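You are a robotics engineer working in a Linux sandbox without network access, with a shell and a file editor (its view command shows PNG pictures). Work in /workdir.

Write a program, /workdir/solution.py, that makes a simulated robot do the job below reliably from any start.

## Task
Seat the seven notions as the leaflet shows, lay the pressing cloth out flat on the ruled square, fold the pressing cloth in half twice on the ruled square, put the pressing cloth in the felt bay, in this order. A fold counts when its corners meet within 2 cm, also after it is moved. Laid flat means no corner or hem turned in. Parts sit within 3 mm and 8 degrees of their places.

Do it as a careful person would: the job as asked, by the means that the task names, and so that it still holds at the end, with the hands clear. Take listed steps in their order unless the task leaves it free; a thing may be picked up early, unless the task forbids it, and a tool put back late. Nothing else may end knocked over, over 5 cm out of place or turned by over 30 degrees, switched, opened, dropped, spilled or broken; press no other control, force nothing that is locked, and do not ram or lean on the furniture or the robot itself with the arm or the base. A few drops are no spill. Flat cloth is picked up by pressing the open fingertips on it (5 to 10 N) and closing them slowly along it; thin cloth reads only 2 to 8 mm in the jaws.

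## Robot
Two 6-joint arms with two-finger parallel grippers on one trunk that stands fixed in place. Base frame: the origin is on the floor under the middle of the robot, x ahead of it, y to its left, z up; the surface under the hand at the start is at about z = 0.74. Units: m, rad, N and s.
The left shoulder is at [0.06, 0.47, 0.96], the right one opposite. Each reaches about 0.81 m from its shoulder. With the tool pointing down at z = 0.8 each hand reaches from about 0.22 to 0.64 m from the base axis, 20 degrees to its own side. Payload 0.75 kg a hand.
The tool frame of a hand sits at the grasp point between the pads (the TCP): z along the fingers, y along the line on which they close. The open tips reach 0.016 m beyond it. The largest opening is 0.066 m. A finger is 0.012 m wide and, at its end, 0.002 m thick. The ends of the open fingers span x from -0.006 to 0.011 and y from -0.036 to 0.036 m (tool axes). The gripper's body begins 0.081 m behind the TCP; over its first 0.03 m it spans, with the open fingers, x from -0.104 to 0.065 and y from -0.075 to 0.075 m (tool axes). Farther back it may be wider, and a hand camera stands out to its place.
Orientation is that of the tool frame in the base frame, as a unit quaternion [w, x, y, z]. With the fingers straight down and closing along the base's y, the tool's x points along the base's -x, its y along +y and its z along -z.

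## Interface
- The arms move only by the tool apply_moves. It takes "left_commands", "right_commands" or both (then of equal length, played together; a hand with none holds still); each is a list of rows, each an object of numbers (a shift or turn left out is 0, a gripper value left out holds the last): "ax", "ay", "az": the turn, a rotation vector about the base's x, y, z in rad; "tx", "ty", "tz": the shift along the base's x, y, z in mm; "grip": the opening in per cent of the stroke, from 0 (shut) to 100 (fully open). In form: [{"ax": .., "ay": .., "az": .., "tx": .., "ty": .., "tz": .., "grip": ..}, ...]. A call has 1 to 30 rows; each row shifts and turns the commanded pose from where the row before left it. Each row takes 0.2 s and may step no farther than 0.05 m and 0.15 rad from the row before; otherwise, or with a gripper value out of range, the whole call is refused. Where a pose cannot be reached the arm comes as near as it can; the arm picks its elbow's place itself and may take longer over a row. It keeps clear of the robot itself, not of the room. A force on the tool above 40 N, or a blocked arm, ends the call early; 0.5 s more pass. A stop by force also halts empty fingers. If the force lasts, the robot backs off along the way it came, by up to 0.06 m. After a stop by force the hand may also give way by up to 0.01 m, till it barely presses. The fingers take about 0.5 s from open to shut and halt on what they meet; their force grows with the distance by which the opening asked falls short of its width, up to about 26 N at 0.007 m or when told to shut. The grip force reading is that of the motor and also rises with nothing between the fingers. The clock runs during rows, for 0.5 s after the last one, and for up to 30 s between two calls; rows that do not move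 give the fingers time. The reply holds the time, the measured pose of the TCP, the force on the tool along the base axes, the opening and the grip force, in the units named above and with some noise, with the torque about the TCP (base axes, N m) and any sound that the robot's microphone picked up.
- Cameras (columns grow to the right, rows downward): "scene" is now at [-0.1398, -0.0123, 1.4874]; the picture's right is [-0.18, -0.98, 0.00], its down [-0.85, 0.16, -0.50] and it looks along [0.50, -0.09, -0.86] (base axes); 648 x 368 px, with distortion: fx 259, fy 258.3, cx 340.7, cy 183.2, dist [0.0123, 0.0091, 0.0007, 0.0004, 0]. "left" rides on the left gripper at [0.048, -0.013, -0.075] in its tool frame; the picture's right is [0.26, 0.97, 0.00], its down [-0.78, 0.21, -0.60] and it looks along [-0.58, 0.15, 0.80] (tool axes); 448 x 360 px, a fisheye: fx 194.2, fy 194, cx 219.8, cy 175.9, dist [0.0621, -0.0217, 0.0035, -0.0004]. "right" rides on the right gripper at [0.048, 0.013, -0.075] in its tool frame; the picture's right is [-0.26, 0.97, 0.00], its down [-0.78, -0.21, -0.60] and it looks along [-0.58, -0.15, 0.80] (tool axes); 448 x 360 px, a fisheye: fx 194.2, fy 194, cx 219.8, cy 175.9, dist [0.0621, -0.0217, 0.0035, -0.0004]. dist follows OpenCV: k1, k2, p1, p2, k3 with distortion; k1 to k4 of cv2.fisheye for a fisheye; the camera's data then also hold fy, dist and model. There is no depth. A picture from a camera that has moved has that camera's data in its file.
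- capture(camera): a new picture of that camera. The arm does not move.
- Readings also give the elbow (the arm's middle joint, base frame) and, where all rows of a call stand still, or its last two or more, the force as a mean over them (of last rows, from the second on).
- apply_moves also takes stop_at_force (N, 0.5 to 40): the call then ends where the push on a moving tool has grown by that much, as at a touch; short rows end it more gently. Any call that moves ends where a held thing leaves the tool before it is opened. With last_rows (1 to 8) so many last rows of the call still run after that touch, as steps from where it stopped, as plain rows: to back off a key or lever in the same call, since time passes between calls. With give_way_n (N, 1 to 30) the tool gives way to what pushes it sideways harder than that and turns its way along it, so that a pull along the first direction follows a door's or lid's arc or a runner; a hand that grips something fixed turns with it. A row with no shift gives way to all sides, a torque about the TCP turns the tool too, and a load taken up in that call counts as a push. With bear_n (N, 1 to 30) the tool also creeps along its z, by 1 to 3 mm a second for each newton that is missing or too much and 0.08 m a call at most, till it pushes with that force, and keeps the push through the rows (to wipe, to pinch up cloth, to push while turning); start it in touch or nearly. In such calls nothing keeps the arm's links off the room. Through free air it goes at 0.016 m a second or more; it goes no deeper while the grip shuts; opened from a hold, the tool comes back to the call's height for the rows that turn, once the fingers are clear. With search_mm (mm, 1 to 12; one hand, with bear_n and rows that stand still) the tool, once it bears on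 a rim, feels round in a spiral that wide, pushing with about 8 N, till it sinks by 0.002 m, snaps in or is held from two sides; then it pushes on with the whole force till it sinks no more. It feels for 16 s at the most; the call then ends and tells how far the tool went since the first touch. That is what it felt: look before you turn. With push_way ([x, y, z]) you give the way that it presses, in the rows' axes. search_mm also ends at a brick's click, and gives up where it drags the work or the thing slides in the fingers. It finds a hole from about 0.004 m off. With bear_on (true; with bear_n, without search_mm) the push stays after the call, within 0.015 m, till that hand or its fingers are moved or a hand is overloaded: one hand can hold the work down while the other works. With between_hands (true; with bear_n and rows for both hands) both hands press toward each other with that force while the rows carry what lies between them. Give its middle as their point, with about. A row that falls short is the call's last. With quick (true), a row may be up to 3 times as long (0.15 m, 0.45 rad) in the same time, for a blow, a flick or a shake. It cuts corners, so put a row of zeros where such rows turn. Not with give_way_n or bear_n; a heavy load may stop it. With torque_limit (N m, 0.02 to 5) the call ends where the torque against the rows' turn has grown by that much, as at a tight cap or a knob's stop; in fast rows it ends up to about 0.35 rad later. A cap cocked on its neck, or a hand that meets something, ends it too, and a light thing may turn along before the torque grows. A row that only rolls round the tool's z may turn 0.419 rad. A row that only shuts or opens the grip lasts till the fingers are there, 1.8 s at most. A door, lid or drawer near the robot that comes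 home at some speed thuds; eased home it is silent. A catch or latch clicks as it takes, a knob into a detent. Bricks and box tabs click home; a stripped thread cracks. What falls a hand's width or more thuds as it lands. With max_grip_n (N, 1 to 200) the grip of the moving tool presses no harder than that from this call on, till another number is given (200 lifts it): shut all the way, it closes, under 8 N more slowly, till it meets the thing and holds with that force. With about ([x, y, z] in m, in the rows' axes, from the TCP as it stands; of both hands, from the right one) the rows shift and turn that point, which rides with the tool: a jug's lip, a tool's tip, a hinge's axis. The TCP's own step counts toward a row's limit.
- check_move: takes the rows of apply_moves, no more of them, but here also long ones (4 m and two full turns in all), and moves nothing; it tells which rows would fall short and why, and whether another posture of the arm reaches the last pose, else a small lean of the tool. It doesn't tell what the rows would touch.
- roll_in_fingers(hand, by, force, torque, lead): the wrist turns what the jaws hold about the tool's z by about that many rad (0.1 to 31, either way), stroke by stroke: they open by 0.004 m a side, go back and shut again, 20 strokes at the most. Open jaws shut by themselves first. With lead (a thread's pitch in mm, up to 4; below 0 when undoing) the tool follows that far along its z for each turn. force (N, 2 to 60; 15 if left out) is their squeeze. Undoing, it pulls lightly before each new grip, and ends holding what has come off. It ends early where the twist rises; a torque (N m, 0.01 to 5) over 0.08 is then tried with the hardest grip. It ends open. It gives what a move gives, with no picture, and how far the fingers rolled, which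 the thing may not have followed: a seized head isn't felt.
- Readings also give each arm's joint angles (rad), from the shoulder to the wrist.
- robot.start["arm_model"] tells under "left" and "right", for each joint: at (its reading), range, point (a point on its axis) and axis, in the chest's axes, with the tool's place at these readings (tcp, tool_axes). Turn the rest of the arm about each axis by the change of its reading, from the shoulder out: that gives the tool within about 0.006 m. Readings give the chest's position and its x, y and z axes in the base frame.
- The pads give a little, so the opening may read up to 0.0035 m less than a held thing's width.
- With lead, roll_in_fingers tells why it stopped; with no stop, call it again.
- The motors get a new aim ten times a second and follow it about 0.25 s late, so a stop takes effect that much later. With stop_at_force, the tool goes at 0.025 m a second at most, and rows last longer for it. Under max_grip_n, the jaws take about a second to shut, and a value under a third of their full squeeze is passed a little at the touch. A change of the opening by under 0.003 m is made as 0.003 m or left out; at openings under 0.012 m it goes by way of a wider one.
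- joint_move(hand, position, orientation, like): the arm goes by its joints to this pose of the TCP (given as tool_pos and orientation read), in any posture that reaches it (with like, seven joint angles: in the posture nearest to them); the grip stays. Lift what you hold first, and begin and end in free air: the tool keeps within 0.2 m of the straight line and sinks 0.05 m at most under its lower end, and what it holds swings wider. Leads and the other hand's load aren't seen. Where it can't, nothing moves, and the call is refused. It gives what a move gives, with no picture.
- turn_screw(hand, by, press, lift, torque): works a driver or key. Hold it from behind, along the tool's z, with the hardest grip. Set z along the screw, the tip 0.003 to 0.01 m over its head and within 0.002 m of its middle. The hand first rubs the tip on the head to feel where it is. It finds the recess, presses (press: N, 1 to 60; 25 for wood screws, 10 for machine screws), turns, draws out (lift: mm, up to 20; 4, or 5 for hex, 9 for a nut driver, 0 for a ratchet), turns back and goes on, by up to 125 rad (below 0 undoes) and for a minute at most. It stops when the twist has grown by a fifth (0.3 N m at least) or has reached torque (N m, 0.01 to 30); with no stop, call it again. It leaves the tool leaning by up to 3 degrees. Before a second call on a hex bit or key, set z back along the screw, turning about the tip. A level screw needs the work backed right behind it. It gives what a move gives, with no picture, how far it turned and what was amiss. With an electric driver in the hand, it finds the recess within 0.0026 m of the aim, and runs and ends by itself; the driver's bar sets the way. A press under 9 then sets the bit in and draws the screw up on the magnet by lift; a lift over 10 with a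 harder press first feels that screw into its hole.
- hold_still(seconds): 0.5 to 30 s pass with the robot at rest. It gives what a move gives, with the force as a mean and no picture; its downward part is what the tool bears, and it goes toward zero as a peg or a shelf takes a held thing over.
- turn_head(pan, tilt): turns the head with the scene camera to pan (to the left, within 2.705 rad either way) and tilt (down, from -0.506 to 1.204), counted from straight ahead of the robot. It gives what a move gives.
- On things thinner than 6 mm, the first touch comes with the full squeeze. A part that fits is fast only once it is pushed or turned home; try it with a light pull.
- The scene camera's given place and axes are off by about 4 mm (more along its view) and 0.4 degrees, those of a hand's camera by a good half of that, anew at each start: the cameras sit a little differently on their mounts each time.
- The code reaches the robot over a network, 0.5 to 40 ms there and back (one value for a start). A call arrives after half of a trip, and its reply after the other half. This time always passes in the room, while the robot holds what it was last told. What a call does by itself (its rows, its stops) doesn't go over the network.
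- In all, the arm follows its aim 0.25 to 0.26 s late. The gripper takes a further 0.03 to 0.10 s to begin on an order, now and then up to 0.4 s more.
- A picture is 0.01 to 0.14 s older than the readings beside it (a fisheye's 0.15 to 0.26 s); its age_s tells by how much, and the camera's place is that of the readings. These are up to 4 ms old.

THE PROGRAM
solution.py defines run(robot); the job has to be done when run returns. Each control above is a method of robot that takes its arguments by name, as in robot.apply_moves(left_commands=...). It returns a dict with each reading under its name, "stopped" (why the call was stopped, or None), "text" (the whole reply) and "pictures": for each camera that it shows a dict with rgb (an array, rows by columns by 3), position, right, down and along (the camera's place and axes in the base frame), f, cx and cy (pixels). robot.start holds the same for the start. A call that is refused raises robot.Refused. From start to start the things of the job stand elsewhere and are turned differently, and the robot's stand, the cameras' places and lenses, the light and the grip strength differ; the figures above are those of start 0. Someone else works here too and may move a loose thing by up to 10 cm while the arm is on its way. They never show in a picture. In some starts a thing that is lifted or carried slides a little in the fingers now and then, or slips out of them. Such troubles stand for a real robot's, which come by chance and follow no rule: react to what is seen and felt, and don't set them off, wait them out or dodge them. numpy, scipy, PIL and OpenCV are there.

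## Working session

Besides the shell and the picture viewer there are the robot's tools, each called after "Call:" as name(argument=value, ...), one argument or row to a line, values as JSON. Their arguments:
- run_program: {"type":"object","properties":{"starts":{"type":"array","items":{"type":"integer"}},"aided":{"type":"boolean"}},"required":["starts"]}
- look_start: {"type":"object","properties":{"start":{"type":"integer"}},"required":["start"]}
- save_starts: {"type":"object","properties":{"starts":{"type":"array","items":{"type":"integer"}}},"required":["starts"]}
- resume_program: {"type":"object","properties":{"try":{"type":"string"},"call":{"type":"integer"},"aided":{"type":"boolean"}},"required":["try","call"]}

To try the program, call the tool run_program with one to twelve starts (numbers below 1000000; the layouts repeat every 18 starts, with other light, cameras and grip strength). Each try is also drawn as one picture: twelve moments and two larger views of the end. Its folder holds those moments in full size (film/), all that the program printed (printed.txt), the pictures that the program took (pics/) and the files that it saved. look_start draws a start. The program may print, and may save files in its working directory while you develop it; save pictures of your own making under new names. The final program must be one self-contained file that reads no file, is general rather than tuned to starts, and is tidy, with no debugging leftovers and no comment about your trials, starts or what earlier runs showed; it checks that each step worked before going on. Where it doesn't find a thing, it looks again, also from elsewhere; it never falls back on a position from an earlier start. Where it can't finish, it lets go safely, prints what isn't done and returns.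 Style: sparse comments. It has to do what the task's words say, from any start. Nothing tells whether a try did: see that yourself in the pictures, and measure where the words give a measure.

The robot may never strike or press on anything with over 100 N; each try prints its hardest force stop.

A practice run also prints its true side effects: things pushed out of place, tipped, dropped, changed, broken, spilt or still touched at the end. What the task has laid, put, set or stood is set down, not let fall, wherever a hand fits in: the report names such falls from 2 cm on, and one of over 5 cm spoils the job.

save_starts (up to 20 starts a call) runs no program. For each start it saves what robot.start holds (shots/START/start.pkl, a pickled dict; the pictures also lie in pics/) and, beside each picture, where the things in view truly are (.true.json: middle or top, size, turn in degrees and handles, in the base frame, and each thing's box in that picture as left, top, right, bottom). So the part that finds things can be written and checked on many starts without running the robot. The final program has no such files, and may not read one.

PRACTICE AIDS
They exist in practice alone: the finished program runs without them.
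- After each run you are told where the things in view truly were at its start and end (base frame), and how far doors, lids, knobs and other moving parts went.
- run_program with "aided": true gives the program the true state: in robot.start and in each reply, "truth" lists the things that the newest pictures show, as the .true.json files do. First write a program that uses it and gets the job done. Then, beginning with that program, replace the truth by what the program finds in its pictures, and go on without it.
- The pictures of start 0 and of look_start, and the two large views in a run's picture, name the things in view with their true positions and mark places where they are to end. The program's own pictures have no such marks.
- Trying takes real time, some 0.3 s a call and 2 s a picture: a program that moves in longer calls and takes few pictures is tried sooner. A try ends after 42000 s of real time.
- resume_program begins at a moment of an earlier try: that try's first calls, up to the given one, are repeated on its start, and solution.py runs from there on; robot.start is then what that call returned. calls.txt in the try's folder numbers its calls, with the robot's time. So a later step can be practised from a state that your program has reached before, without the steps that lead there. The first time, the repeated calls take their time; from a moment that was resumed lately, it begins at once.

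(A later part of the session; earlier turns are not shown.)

View /workdir/view/a.png

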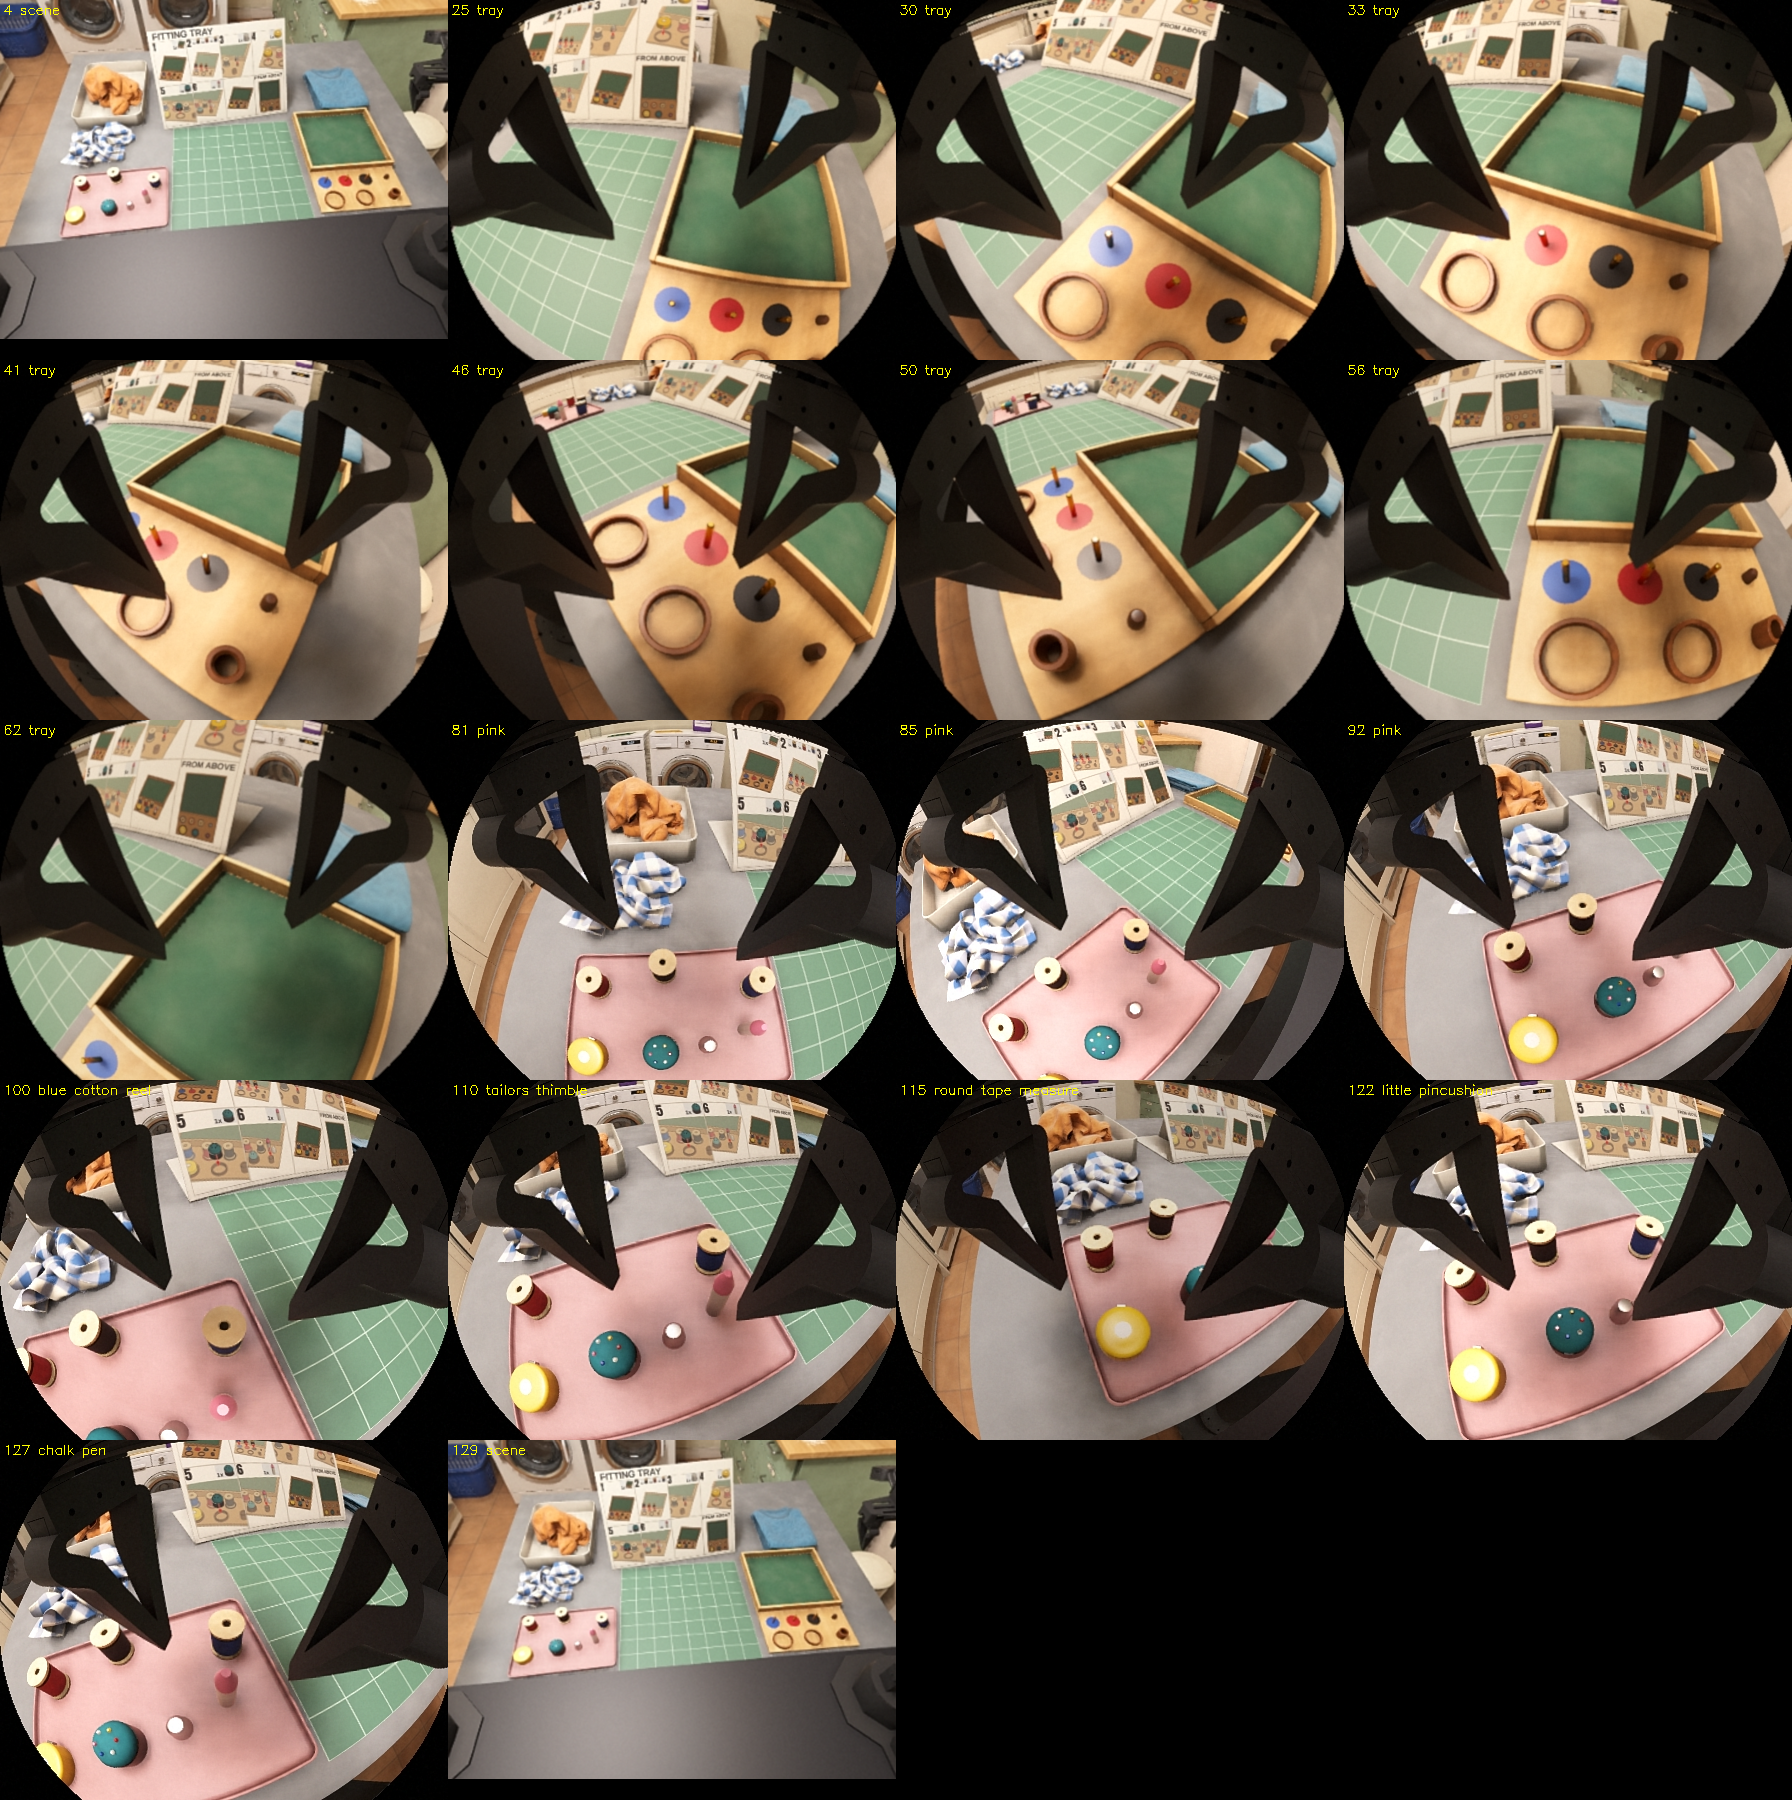

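```bash
cd /workdir && cat e4.py e5.py && cat runs/009*/printed.txt runs/010*/printed.txt | cut -c1-220 && python3 - <<'E'
from dev import *
V=views('009')+views('010')
ims=[label(upright(v) if v.fisheye else cv2.resize(v.rgb[60:340,150:520],(448,339),interpolation=cv2.INTER_CUBIC),f'{v.call} {v.tag}') for v in V]
print(len(ims))
show('a',montage(ims,5,0.85))
E
```

```text
def body(robot):
    rig,L,R=resume(robot)
    rig.go(L,L.over([0.51,0.33,0.87],0.0)); keep('cloth',rig.look(L))
    C=np.array(robot.truth['pressing cloth']['own_corners'])+OFF
    pinch(rig,L,np.array([0.535,0.275,TABLE])+OFF,np.radians(-10),width=0.05)
    rig.go(L,[L.over([0.5,0.1,0.78]),L.over([0.38,-0.13,0.78])],step=0.015)
    rig.go(L,L.over([0.38,-0.13,0.765]),step=0.015); rig.grip({L:0.05},3)
    rig.park(L); C=corners(rig)
    rig.go(R,R.over([0.38,-0.03,0.96])); keep('top',look_on_mat(rig,R)); rig.park(R)
    mark(rig,'dragged')
def body(robot):
    rig,L,R=resume(robot)
    C=corners(rig); c=C.mean(0); m=rig.mat.p
    pinch(rig,L,C[3]+unit(c-C[3])*0.016,None)
    rig.go(L,L.over([0.48,0.06,0.80]),step=0.015)
    C=corners(rig)
    pinch(rig,R,C[2]+unit(c-C[2])*0.016,None)
    def both(x,z,half=0.127,lean=0):
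        out={}
        for a in (L,R):
            p=np.array([m[0]+x,m[1]+a.side*half,z]); g=a.over(p)
            out[a]=g
        return out
    def path(pts,step):
        P=[both(*p) for p in pts]; return rig.move({a:[q[a] for q in P] for a in (L,R)},step=step)
    path([(0.05,0.85,0.11),(0.08,1.06)],0.02); rig.settle(both(0.08,1.06),0.004); rig.pause(1); corners(rig,'hang'); print(L.width,R.width)
    mark(rig,'hanging')
    path([(0.14,1.06),(0.14,1.03)],0.015); corners(rig,'far')
    path([(0.02,0.92)],0.015); corners(rig,'half')
    path([(-0.08,0.80),(-0.128,0.765)],0.015); rig.settle(both(-0.128,0.765),0.003); corners(rig,'down'); keep('L',rig.look(L)); keep('R',rig.look(R))
    rig.grip({L:0.04,R:0.04},5)
    rig.park(L,R); corners(rig)
    rig.go(R,R.over([m[0],m[1],0.98],0.0)); keep('top',look_on_mat(rig,R)); rig.park(R)
    mark(rig,'laid')
bear [-0.0004 -0.0013  0.0011] [-9.3  4.7 11.5] 55.8
shut [ 0.0019 -0.0043  0.0011] [-7.9  3.7 10. ] 0.0049 4.6 63.3
lift 0.0026
scene [[0.484, 0.13, 0.741], [0.376, -0.039, 0.741], [0.406, -0.199, 0.741], [0.569, -0.005, 0.741]] 0.55 0.786
== call 26 t 100.8 dragged
scene [[0.484, 0.13, 0.741], [0.376, -0.039, 0.741], [0.406, -0.199, 0.741], [0.569, -0.005, 0.741]] 0.55 0.786
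bear [ 0.0023 -0.0031  0.0038] [-8.3  9.8  7.6] 112.5
shut [ 0.0021 -0.0089  0.0042] [-8.9  8.8 10.5] 0.0017 25.6 116.4
lift 0.0017
scene [[0.482, 0.136, 0.741], [0.377, -0.039, 0.741], [0.474, -0.192, 0.741], [0.489, 0.053, 0.779]] 0.49 0.801
bear [0.0033 0.0026 0.0045] [-6.1 -3.7  3.9] 136.6
shut [0.007  0.0062 0.0012] [-6.7 -4.2  9.7] 0.0029 12.9 145.5
lift 0.0026
hang [[0.45, 0.056, 0.786], [0.456, -0.212, 0.816], [0.468, -0.211, 1.045], [0.485, 0.039, 1.041]] 0.16 1.054
0.0017 0.0026
== call 36 t 158.6 hanging
far [[0.513, 0.055, 0.757], [0.517, -0.214, 0.787], [0.529, -0.213, 1.018], [0.546, 0.037, 1.018]] 0.16 1.031
half [[0.494, 0.066, 0.741], [0.455, -0.191, 0.741], [0.404, -0.21, 0.909], [0.415, 0.043, 0.903]] 0.33 0.923
down [[0.475, 0.069, 0.741], [0.452, -0.191, 0.741], [0.264, -0.216, 0.752], [0.27, 0.044, 0.744]] 0.77 0.765
   [call 50 stop] None ["left hand out of reach, approached as far as the arm can: row 1 (row 1: the arm can't take that pose from this posture; short by 0.0 m and 0.087 rad)", "right hand out of reach, approached as far
scene [[0.471, 0.068, 0.741], [0.452, -0.192, 0.741], [0.272, -0.231, 0.743], [0.289, 0.031, 0.743]] 0.77 0.756
== call 59 t 197.7 laid
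21
```

View /workdir/view/a.png

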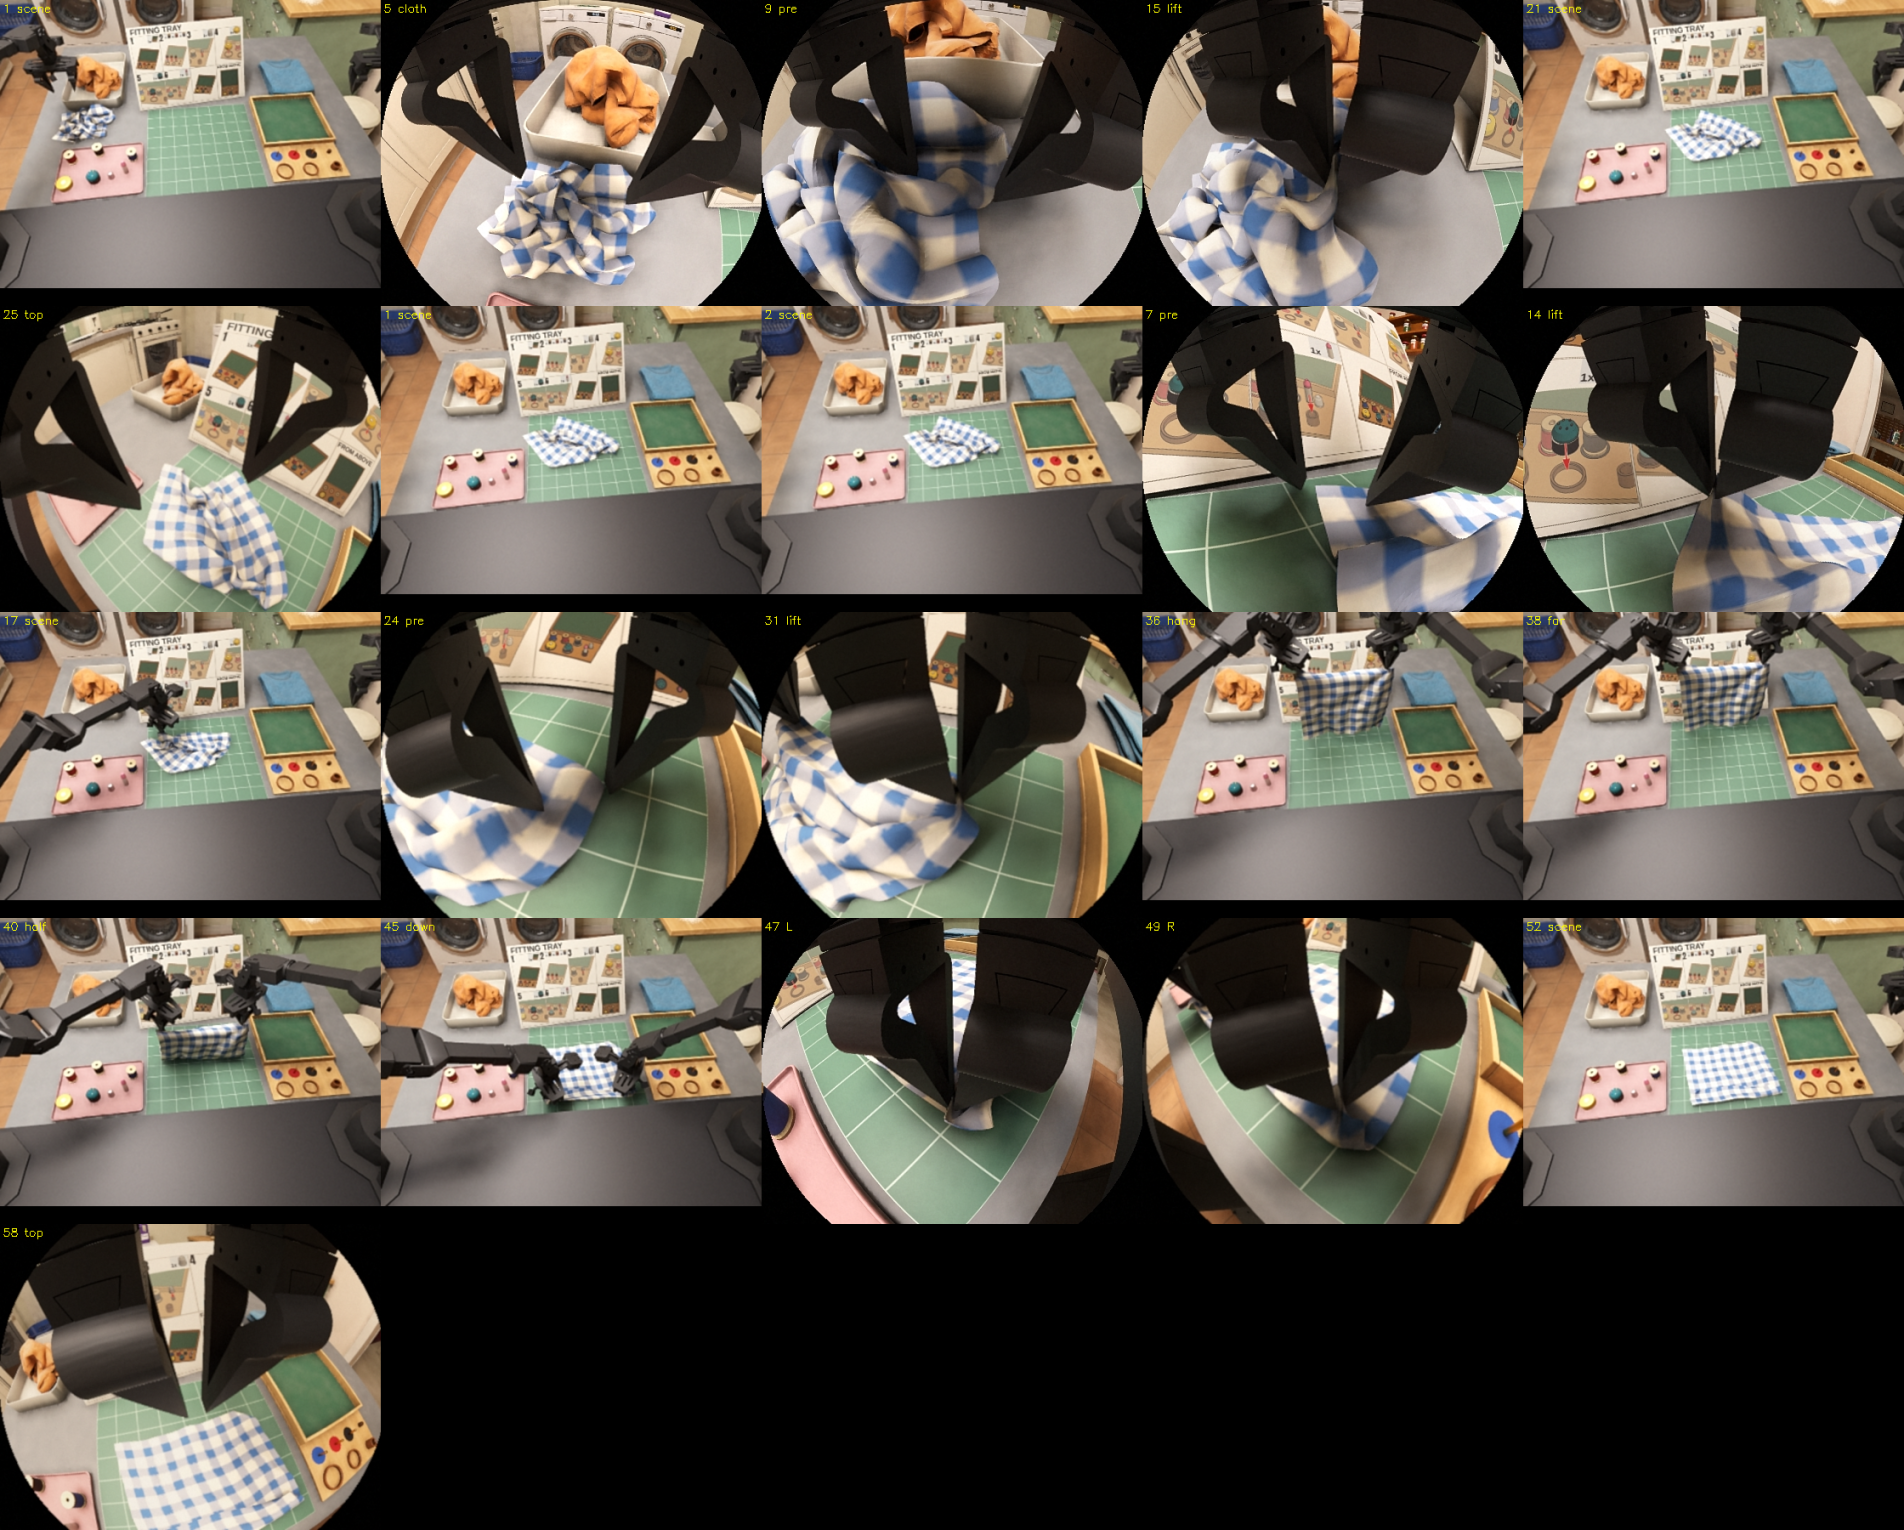

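```bash
cd /workdir && python3 - <<'E'
from dev import *
V=views('010'); v=V[-1]
t=v.truth['pressing cloth']; print(t, v.truth['ruled square'])
S=pickle.load(open(glob.glob('runs/010*/log.pkl')[0],'rb'))[1]; m=np.array(S[max(S)]['mat'][0]); off=m-v.truth['ruled square']['top']; print(off)
P=Plan((0.2,0.6),(-0.3,0.14),0.0005); im=P.draw(v).astype(np.uint8).copy()
for c in t['own_corners']: cv2.circle(im,tuple(P.index(np.array(c)+off).astype(int)),5,(255,0,0),-1)
show('a',im[::-1,::-1])
E
```

```text
{'name': 'pressing cloth', 'centre': [0.343, -0.094, 0.743], 'corners': [[0.24, 0.038, 0.753], [0.258, -0.25, 0.749], [0.457, -0.222, 0.741], [0.471, 0.068, 0.741]], 'top_z': 0.756, 'own_corners': [[0.471, 0.068, 0.741], [0.452, -0.192, 0.741], [0.272, -0.231, 0.743], [0.289, 0.031, 0.743]], 'lies_open': 0.77} {'name': 'ruled square', 'top': [0.4, -0.08, 0.74], 'size': [0.38, 0.36], 'yaw': -90.0}
[-0.0073  0.0045  0.    ]
```

View /workdir/view/a.png

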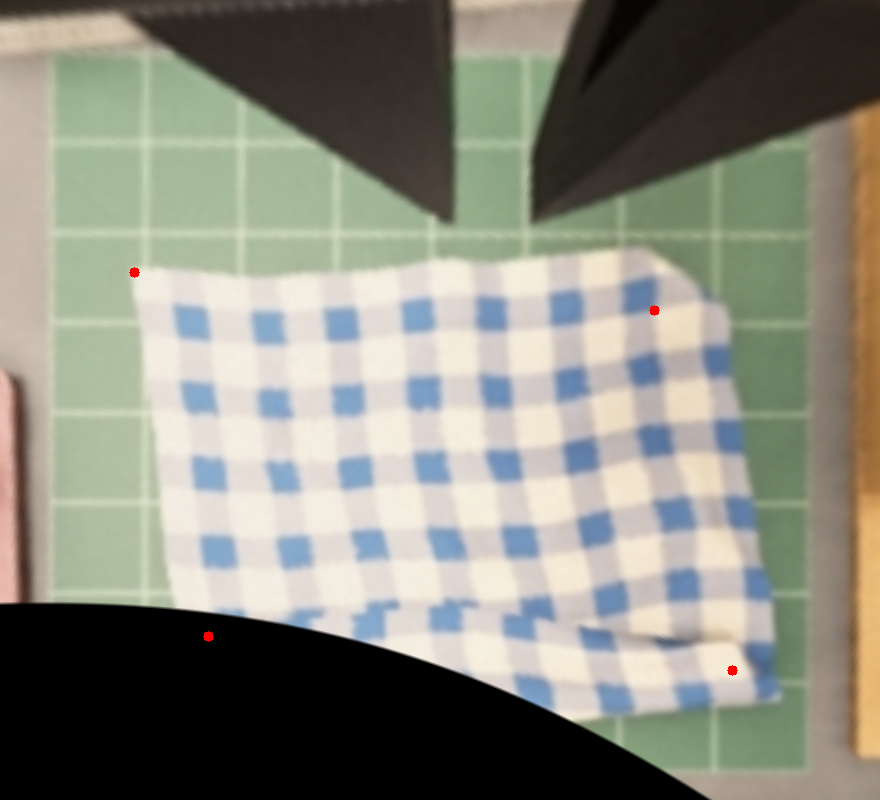

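```bash
cd /workdir && cat > common.py <<'E'
def true_tip(rig,arm,tag):
    v=rig.look(arm); keep(tag,v)
    f=fit_on_mat(v,rig.mat,arm.pose.p,[0.004]*3+[0.03]*3,[12,8,4,2])
    return arm.pose.nudged(f.x)([0,0,TIP]),f.good.sum()
def pinch(rig,arm,p,yaw=None,width=0.03,force=5,pics=False,rows=6,lift=0.03):
    p=at_height(p,TABLE)
    g=arm.over(at_height(p,TABLE+TIP),yaw)
    g=g.shifted(p-g([0,0,TIP]))
    rig.go(arm,g.shifted(UP*0.06),width=width,within=0.02)
    rig.go(arm,g.shifted(UP*0.005),step=0.015,within=0.0015)
    def tell(tag):
        s=f'{tag} {1e3*(arm.pose([0,0,TIP])-p).round(4)} F {arm.force} w {arm.width} t {rig.reply["clock"]}'
        if pics:
            t,n=true_tip(rig,arm,tag); s+=f' true {1e3*(t-p).round(4)} {n}'
        print(s)
    tell('pre')
    rig.grip({arm:width},rows=4,bear_n=force,push_way=[0,0,-1]); tell('bear')
    rig.grip({arm:0.0},rows=rows,bear_n=force,push_way=[0,0,-1]); tell('shut')
    arm.slack*=0
    rig.go(arm,g.shifted(UP*lift),step=0.01,within=0.01); 
    print('lift',arm.width,rig.reply[arm.name+'_grip_force']); keep('lift',rig.look(arm))
def release(rig,arms,width=0.03):
    for _ in range(3):
        rig.grip({a:width for a in arms},3)
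        if all(a.width>width-0.005 for a in arms): break
def corners(rig,tag='scene'):
    keep(tag,rig.scene()); t=rig.robot.truth['pressing cloth']; print(tag,t['own_corners'],t['lies_open'],t['top_z'])
    return np.array(t['own_corners'])+OFF
def resume(robot):
    global OFF
    rig=Rig(robot); restore(rig,STATE); keep('scene',rig.scene()); OFF=rig.mat.p-robot.truth['ruled square']['top']
    return rig,rig.left,rig.right
def pair(rig,pts,step,dy=0.0):
    m=rig.mat.p
    P=[{a:a.over([m[0]+x,m[1]+dy+a.side*half,z]) for a in rig.arms} for x,z,half in pts]
    return rig.move({a:[q[a] for q in P] for a in rig.arms},step=step)
def top(rig,tag='top'):
    R=rig.right; m=rig.mat.p
    rig.go(R,R.over([m[0]-0.06,m[1],0.98],0.0),width=OPENING,within=0.02); keep(tag,look_on_mat(rig,R)); rig.park(R)
def run(robot): devrun(robot,body)
E
cat > e7.py <<'E'
def body(robot):
    rig,L,R=resume(robot)
    C=corners(rig); m=rig.mat.p
    rig.go(L,L.over(at_height(C[0],0.84)),width=OPENING,within=0.02); keep('c0',look_on_mat(rig,L))
    pinch(rig,L,C[0]+heading(np.radians(-95))*0.02,pics=True)
    C=corners(rig)
    rig.go(R,R.over(at_height(C[1],0.84)),width=OPENING,within=0.02); keep('c1',look_on_mat(rig,R))
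    pinch(rig,R,C[1]+heading(np.radians(-5))*0.02,pics=True)
    h=0.125
    pair(rig,[(0.0,0.87,0.11),(0.06,1.06,h)],0.02); rig.pause(1); corners(rig,'hang'); print(L.width,R.width,L.force,R.force)
    mark(rig,'hanging')
    pair(rig,[(0.16,1.06,h)],0.015); corners(rig,'far')
    pair(rig,[(0.16,1.04,h),(0.02,0.92,h)],0.015); corners(rig,'half')
    pair(rig,[(-0.08,0.80,h),(-0.135,0.77,h)],0.015); corners(rig,'down'); keep('L',rig.look(L)); keep('R',rig.look(R))
    print(L.pose.p,R.pose.p,L.force,R.force)
    release(rig,[L,R])
    rig.park(L,R); corners(rig); top(rig)
    mark(rig,'laid')
E
cat > x.sh <<'E'
#!/bin/bash
cd /workdir; cat common.py $1 > e.py; python3 build.py e.py $2
E
chmod +x x.sh; ./x.sh e7.py 009
```

```text
(no output)
```

Call:
resume_program(
  try="009_start0",
  call=56,
  aided=true,
)

```text
start 0: the program ran to its end; ended at 201 s after 74 calls; force stops 1, the hardest at 40 N; side effects: none; picture: runs/013_start0/film.png
truly, at the start (base frame, m): blue cotton reel middle [0.363, 0.155, 0.764], turned 179.0 degrees; red cotton reel middle [0.37, 0.352, 0.764], turned -89.0 degrees; black cotton reel middle [0.392, 0.268, 0.764], turned 78.0 degrees; tailors thimble middle [0.297, 0.219, 0.755], turned 163.0 degrees; round tape measure middle [0.281, 0.357, 0.755], turned 74.0 degrees; little pincushion middle [0.293, 0.271, 0.763], turned -150.0 degrees; chalk pen middle [0.311, 0.174, 0.776], turned 47.0 degrees; pressing cloth middle [0.52, 0.341, 0.756], its own corners [[0.473, 0.446, 0.741], [0.46, 0.3, 0.74], [0.578, 0.287, 0.741], [0.589, 0.436, 0.741]], 30% lying open; ruled square top [0.4, -0.08, 0.74], turned -90.0 degrees; felt bay top [0.475, -0.415, 0.748], turned -90.0 degrees; pink notions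 tray middle [0.323, 0.255, 0.746], turned -89.0 degrees; patched orange t-shirt middle [0.756, 0.321, 0.778], its own corners (two of the hem, then the upper outer ends) [[0.786, 0.298, 0.745], [0.728, 0.309, 0.745], [0.661, 0.288, 0.745], [0.806, 0.364, 0.745]], the middle of its top edge [0.721, 0.325, 0.804], 17% lying open; mending basket middle [0.745, 0.315, 0.767], turned -90.0 degrees
truly, at the end (base frame, m): blue cotton reel middle [0.363, 0.155, 0.764], turned 179.0 degrees; red cotton reel middle [0.37, 0.352, 0.764], turned -89.0 degrees; black cotton reel middle [0.392, 0.268, 0.764], turned 78.0 degrees; tailors thimble middle [0.297, 0.219, 0.755], turned 163.0 degrees; round tape measure middle [0.281, 0.357, 0.755], turned 74.0 degrees; little pincushion middle [0.293, 0.271, 0.763], turned -150.0 degrees; chalk pen middle [0.311, 0.174, 0.776], turned 47.0 degrees; pressing cloth middle [0.344, -0.216, 0.753], its own corners [[0.408, -0.173, 0.741], [0.306, -0.231, 0.741], [0.387, -0.262, 0.741], [0.489, -0.24, 0.741]], 32% lying open; ruled square top [0.4, -0.08, 0.74], turned -90.0 degrees; felt bay top [0.475, -0.415, 0.748], turned -90.0 degrees; wooden fitting tray middle [0.41, -0.415, 0.758], turned -90.0 degrees; pink notions tray middle [0.323, 0.255, 0.746], turned -89.0 degrees; folded blue t-shirt middle [0.705, -0.47, 0.771], turned -89.0 degrees
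scene [[0.484, 0.13, 0.741], [0.376, -0.039, 0.741], [0.406, -0.199, 0.741], [0.569, -0.005, 0.741]] 0.55 0.786
pre [-0.1  0.7  4.7] F [ 13.4 -11.2  -4.8] w 0.0296 t 116.0 true [ 0.6 -0.   4.4] 20
bear [ 1.3 -0.8  3.1] F [ 3.5 -3.4  0.6] w 0.0296 t 118.5 true [ 1.7 -1.5  3.2] 19
shut [ 2.9 -3.9  1.1] F [-1.1  1.4  7.8] w 0.0 t 121.7 true [ 3.8 -6.3 -0. ] 44
lift 0.0 20.2
scene [[0.48, 0.129, 0.741], [0.376, -0.039, 0.741], [0.406, -0.199, 0.741], [0.569, -0.005, 0.741]] 0.55 0.785
   [call 39 stop] stopped in row 1 (right hand): the force on the tool passed its limit at 40 N (the readings are from after the stop) (hand on the other arm); the commanded pose is now the measured one []
pre [-1.8  4.   7.7] F [-1.6 -2.2  0.4] w 0.0299 t 145.8 true [-1.3  3.7  7.6] 60
bear [0.8 7.2 5.5] F [-4.2 -5.3  4.7] w 0.0299 t 148.2 true [1.5 7.1 5.2] 57
shut [ 2.2 10.6  3.3] F [-6.2 -7.1  8.2] w 0.002 t 156.5 true [ 2.6 10.2  3.2] 57
lift 0.002 4.5
hang [[0.468, -0.168, 0.89], [0.398, -0.192, 0.954], [0.42, -0.238, 0.856], [0.511, -0.214, 0.816]] 0.14 1.06
0.0 0.002 [ 0.6 -1.8 -3.8] [-12.   -7.4  -7.3]
== call 55 t 170.1 hanging
far [[0.579, -0.172, 0.888], [0.515, -0.181, 0.934], [0.54, -0.239, 0.837], [0.626, -0.186, 0.812]] 0.15 1.053
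half [[0.422, -0.177, 0.741], [0.362, -0.215, 0.799], [0.414, -0.25, 0.745], [0.547, -0.227, 0.741]] 0.21 0.912
down [[0.408, -0.173, 0.741], [0.305, -0.229, 0.741], [0.388, -0.262, 0.741], [0.487, -0.24, 0.741]] 0.31 0.78
[0.2553 0.0562 0.7687] [ 0.255  -0.2053  0.773 ] [ 2.8 -5.9 -3.9] [1.1 1.1 3.4]
scene [[0.408, -0.173, 0.741], [0.306, -0.231, 0.741], [0.387, -0.262, 0.741], [0.489, -0.24, 0.741]] 0.32 0.778
== call 74 t 201.4 laid
```

```bash
cd /workdir && python3 sheet.py 013 all 5 0.9 1:14
```

```text
(no output)
```

View /workdir/view/a.png

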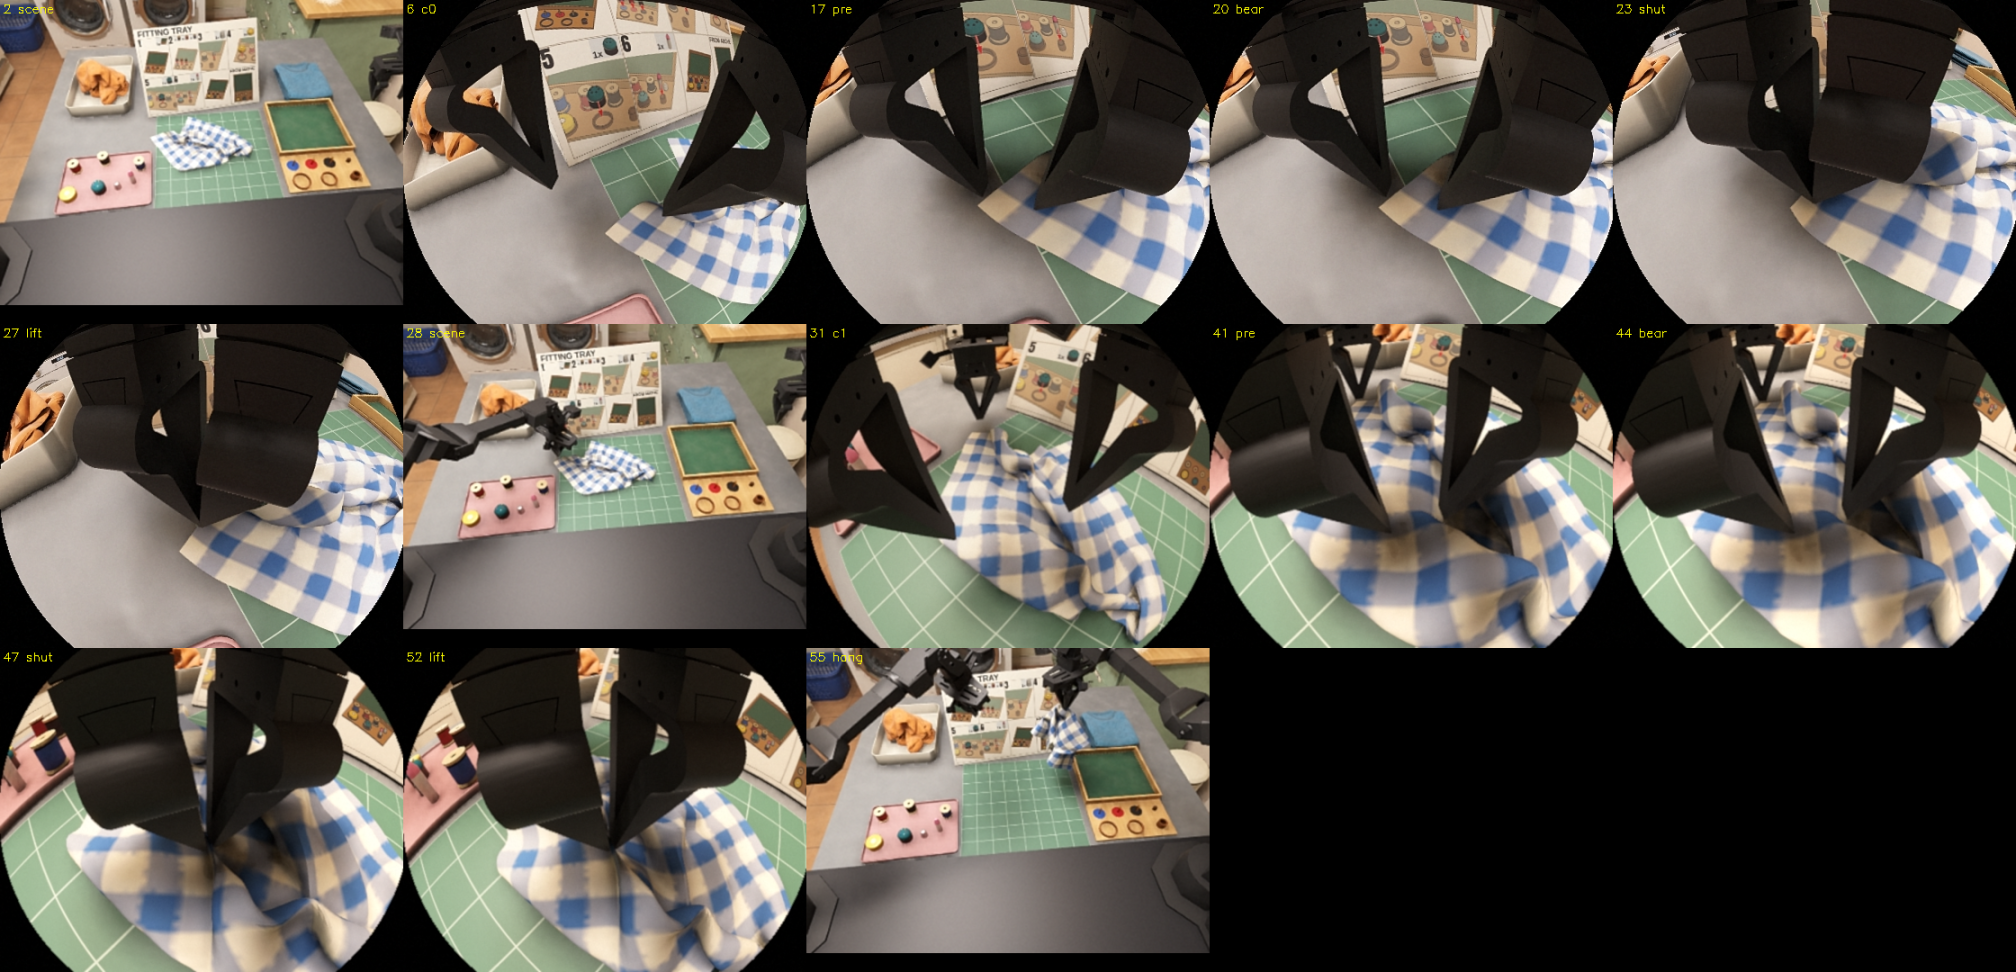

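```bash
cd /workdir && cat > e8.py <<'E'
def body(robot):
    rig,L,R=resume(robot)
    m=rig.mat.p; data=[]
    rng=np.random.default_rng(0)
    for arm,p in ((L,[0.32,0.05]),(R,[0.45,-0.1]),(R,[0.3,-0.2])):
        g=arm.over(at_height(p,TABLE+TIP)); g=g.shifted(at_height(p,TABLE)-g([0,0,TIP]))
        rig.go(arm,g.shifted(UP*0.06),width=0.0,within=0.02); rig.go(arm,g.shifted(UP*0.002),step=0.015,within=0.002)
        cmd=arm.nominal(arm.q+arm.slack)[0]; base=cmd; D=[]
        for k in range(16):
            tw=np.r_[rng.normal(0,0.004,2),-min(k*0.004,0.016)+rng.normal(0,0.003),rng.normal(0,0.015,3)]*(k>0)
            new=base.nudged(tw); st=cmd.twist_to(new); cmd=new
            row=dict(zip(("tx","ty","tz","ax","ay","az"),map(float,st*[1e3,1e3,1e3,1,1,1])))
            rep=robot.apply_moves(**{arm.name+'_commands':[row,{},{},{},{},{}]}); rig.take(rep)
            qc=arm.solve(cmd,arm.q,lambda q:arm.nominal(q)[0]); J=arm.nominal(arm.q)[1]
            D.append(np.r_[qc-arm.q,J.T@np.r_[arm.force,rep[arm.name+'_torque']]])
        D=np.array(D); data.append(D)
        print(arm.name,[ (round(np.polyfit(D[:,i],D[:,6+i],1)[0],1),round(np.corrcoef(D[:,i],D[:,6+i])[0,1],2)) for i in range(6)],arm.force)
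        rig.go(arm,g.shifted(UP*0.06),within=0.02); rig.park(arm)
    print(rep['text']); np.save('d.npy',np.array(data))
E
./x.sh e8.py 007
```

```text
(no output)
```

Call:
resume_program(
  try="007_start0",
  call=30,
  aided=true,
)

```text
start 0: the program ran to its end; ended at 168 s after 63 calls; force stops 2, the hardest at 44 N; side effects: none; picture: runs/014_start0/film.png
truly, at the start (base frame, m): blue cotton reel middle [0.363, 0.155, 0.764], turned 179.0 degrees; red cotton reel middle [0.37, 0.352, 0.764], turned -89.0 degrees; black cotton reel middle [0.392, 0.268, 0.764], turned 78.0 degrees; tailors thimble middle [0.297, 0.219, 0.755], turned 163.0 degrees; round tape measure middle [0.281, 0.357, 0.755], turned 74.0 degrees; little pincushion middle [0.293, 0.271, 0.763], turned -150.0 degrees; chalk pen middle [0.311, 0.174, 0.776], turned 47.0 degrees; pressing cloth middle [0.52, 0.341, 0.756], its own corners [[0.473, 0.446, 0.741], [0.46, 0.3, 0.74], [0.578, 0.287, 0.741], [0.589, 0.436, 0.741]], 30% lying open; ruled square top [0.4, -0.08, 0.74], turned -90.0 degrees; felt bay top [0.475, -0.415, 0.748], turned -90.0 degrees; pink notions tray middle [0.323, 0.255, 0.746], turned -89.0 degrees; patched orange t-shirt middle [0.756, 0.321, 0.778], its own corners (two of the hem, then the upper outer ends) [[0.786, 0.298, 0.745], [0.728, 0.309, 0.745], [0.661, 0.288, 0.745], [0.806, 0.364, 0.745]], the middle of its top edge [0.721, 0.325, 0.804], 17% lying open; mending basket middle [0.745, 0.315, 0.767], turned -90.0 degrees
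truly, at the end (base frame, m): blue cotton reel middle [0.363, 0.155, 0.764], turned 179.0 degrees; red cotton reel middle [0.37, 0.352, 0.764], turned -89.0 degrees; black cotton reel middle [0.392, 0.268, 0.764], turned 78.0 degrees; tailors thimble middle [0.297, 0.219, 0.755], turned 163.0 degrees; round tape measure middle [0.281, 0.357, 0.755], turned 74.0 degrees; little pincushion middle [0.293, 0.271, 0.763], turned -150.0 degrees; chalk pen middle [0.311, 0.174, 0.776], turned 47.0 degrees; pressing cloth middle [0.52, 0.341, 0.756], its own corners [[0.473, 0.446, 0.741], [0.46, 0.3, 0.74], [0.578, 0.287, 0.741], [0.589, 0.436, 0.741]], 30% lying open; ruled square top [0.4, -0.08, 0.74], turned -90.0 degrees; felt bay top [0.475, -0.415, 0.748], turned -90.0 degrees; wooden fitting tray middle [0.41, -0.415, 0.758], turned -90.0 degrees; pink notions tray middle [0.323, 0.255, 0.746], turned -89.0 degrees; folded blue t-shirt middle [0.705, -0.47, 0.771], turned -89.0 degrees
left [(np.float64(-66.7), np.float64(-0.89)), (np.float64(-185.4), np.float64(-0.69)), (np.float64(-301.5), np.float64(-0.9)), (np.float64(-29.5), np.float64(-0.64)), (np.float64(-27.7), np.float64(-0.2)), (np.float64(-8.8), np.float64(-0.5))] [-0.3  1.  22.1]
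   [call 32 stop] stopped in row 4 (right hand): the force on the tool passed its limit at 40 N (the readings are from after the stop); the commanded pose is now the measured one []
right [(np.float64(-120.1), np.float64(-0.85)), (np.float64(69.3), np.float64(0.34)), (np.float64(-220.3), np.float64(-0.75)), (np.float64(-7.1), np.float64(-0.18)), (np.float64(-1.1), np.float64(-0.01)), (np.float64(-8.3), np.float64(-0.54))] [-8.8 -8.8  1.5]
   [call 49 stop] stopped in row 3 (right hand): the force on the tool passed its limit at 44 N (the readings are from after the stop); the commanded pose is now the measured one []
right [(np.float64(-65.6), np.float64(-0.89)), (np.float64(-26.0), np.float64(-0.25)), (np.float64(-145.0), np.float64(-0.65)), (np.float64(0.5), np.float64(0.03)), (np.float64(19.6), np.float64(0.26)), (np.float64(-0.3), np.float64(-0.07))] [-1.8 -1.6 22.2]
clock: 161.8
left_tool_pos: [0.3467, 0.4883, 1.0335]
left_orientation: [0.034, -0.003, 0.999, 0.001]
left_force: [-0.2, 0.0, 0.0]
left_mean force: [-0.15, 0.01, -0.04]
left_torque: [-0.01, -0.02, -0.01]
left_grip_width: 0.0
left_grip_force: 20.5
left_joint angles: [-0.065, -0.276, 0.0, 1.955, 0.002, 1.396, -0.061]
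left_elbow: [0.0358, 0.4678, 1.2649]
right_tool_pos: [0.3105, -0.2087, 0.7565]
right_orientation: [0.014, -0.431, 0.902, 0.004]
right_force: [-1.8, -1.6, 22.2]
right_mean force: [-1.3, -1.87, 21.68]
right_torque: [-0.43, 0.49, 0.05]
right_grip_width: 0.0
right_grip_force: 0.2
right_joint angles: [0.808, 0.457, 0.0, 2.08, -0.005, 0.578, -0.079]
right_elbow: [0.188, -0.3359, 1.2031]
right joints allow a turn about the tool's z of: [3.142, -2.967]
chest position: [-0.0, 0.0001, 0.9601]
chest axes: [[1.0, 0.0, 0.0004], [0.0, 1.0, -0.0001], [-0.0004, 0.0001, 1.0]]
head pan, tilt: [-0.098, 0.899]
stops so far: 2, the hardest at 44 N
```

```bash
cd /workdir && python3 - <<'E'
import numpy as np
np.set_printoptions(precision=2,suppress=True,linewidth=170)
D=np.load('runs/014_start0/d.npy')
for d in D[[0,2]]:
    d=d.copy(); d[:,:6]*=1e3; print(d)
E
```

```text
[[  2.11  10.14   5.55  -0.99  -0.01   1.69  -0.46  -1.84  -1.05  -0.01  -0.04   0.1 ]
 [-10.73  16.95  12.07  -0.66 -17.3    0.87   0.52  -6.66  -3.98   0.17  -0.24   0.05]
 [ 16.32  29.71   9.07   5.64  -8.42   9.81  -1.68  -7.8   -4.07  -0.55   0.02  -0.06]
 [ -6.02  34.74  -0.52  -0.87  -0.91   3.33  -0.34  -6.68  -0.51  -0.06   2.02   0.02]
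 [ -8.42  44.13   4.51  11.71 -41.61  -8.77   0.32 -12.23  -3.17   0.03   2.61   0.02]
 [  6.04  44.81  -4.48   9.98 -10.35   4.42  -0.6   -8.41   0.03  -0.29   3.02  -0.17]
 [  3.5   36.96   0.82   6.64 -13.59  10.01  -1.08  -6.47   0.74  -0.46   2.85  -0.15]
 [-12.37  42.91  -5.26   8.84 -13.78  -5.63   0.06  -8.41   0.34  -0.11   3.25  -0.09]
 [-12.33  38.26   4.45  -7.92 -24.74  -5.18   0.75 -10.24  -3.5    0.59   1.52   0.25]
 [  6.99  36.51   7.68   2.3  -11.94   6.64  -0.54  -8.58  -1.71  -0.18   1.83   0.01]
 [  3.96  33.79  -4.96  17.04 -18.16  -3.89  -0.29  -6.35   2.18  -0.29   3.8   -0.1 ]
 [-14.63  34.5   10.13   3.86 -29.91  -3.85   0.51 -10.68  -4.05   0.21   1.24   0.02]
 [ -1.27  37.72 -12.13  -2.65 -16.69  10.58   0.03  -6.01   2.79  -0.01   4.16  -0.06]
 [ -6.35  34.65  14.72  -3.4  -11.56  -1.09   0.55  -9.72  -5.32   0.38  -0.18   0.16]
 [  4.93  35.7    6.05   5.79  -4.06   8.12  -0.68  -6.33  -0.06  -0.31   2.2   -0.14]
 [ -5.15  39.84  11.4    8.2  -14.27  -7.63  -0.23 -10.26  -4.51  -0.05   0.67   0.1 ]]
[[  2.53   9.83  -8.12  -3.1    1.94   5.58  -0.32   0.2    2.67  -0.1    1.52  -0.01]
 [ 12.16  18.44  -1.75  -6.39 -20.37  10.41  -0.97  -3.98   0.32  -0.29   1.65   0.01]
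 [ -6.47  26.23 -10.54  -2.12  -9.65  -3.49   0.34  -3.85   2.45   0.2    2.41   0.05]
 [ 10.72  49.78 -20.19  24.98 -44.69  -5.96  -0.32  -1.52  -1.19  -0.02  -0.2    0.06]
 [ -8.    59.49  -9.85  43.89 -36.74 -31.8    0.66  -3.14  -4.51   0.18  -1.63  -0.07]
 [ 10.35  63.21 -26.52  29.1  -33.33 -19.49  -0.06  -0.57   1.48   0.16   0.88   0.15]
 [  4.04  62.25 -23.81  27.   -36.19  -8.57   0.15  -0.91   0.96   0.05   0.7   -0.01]
 [  8.9   67.05 -11.65  16.59 -61.58   9.32   0.3   -5.08  -2.54   0.04   0.18  -0.03]
 [  6.37  58.27 -31.05  29.92 -34.84 -16.4    0.33   0.43   2.85   0.07   1.48   0.02]
 [ 28.27  64.65 -38.15  26.9  -41.74   0.27  -1.51  -1.7    3.06  -0.49   2.21  -0.02]
 [ -4.96  44.41 -10.2   29.76 -51.82 -12.77   1.1   -0.56  -2.82   0.4   -1.39   0.04]
 [ 29.12  67.56 -35.56  36.91 -43.58  -7.36  -1.84  -1.79   2.86  -0.63   2.12  -0.06]
 [ 13.3   60.27 -20.66  31.75 -56.88  -7.29  -0.36  -2.13   0.67  -0.12   1.02   0.02]
 [ -3.07  70.42 -43.77  21.76 -55.06  -7.14   0.85  -2.57   4.77   0.41   3.45   0.04]
 [  2.99  61.74 -10.2   46.58 -57.15 -25.25   0.22  -4.39  -2.96   0.01  -0.26  -0.04]
 [ 12.94  78.56 -18.01  19.41 -60.76   2.73   0.12  -6.9   -2.19   0.01   1.    -0.05]]
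```

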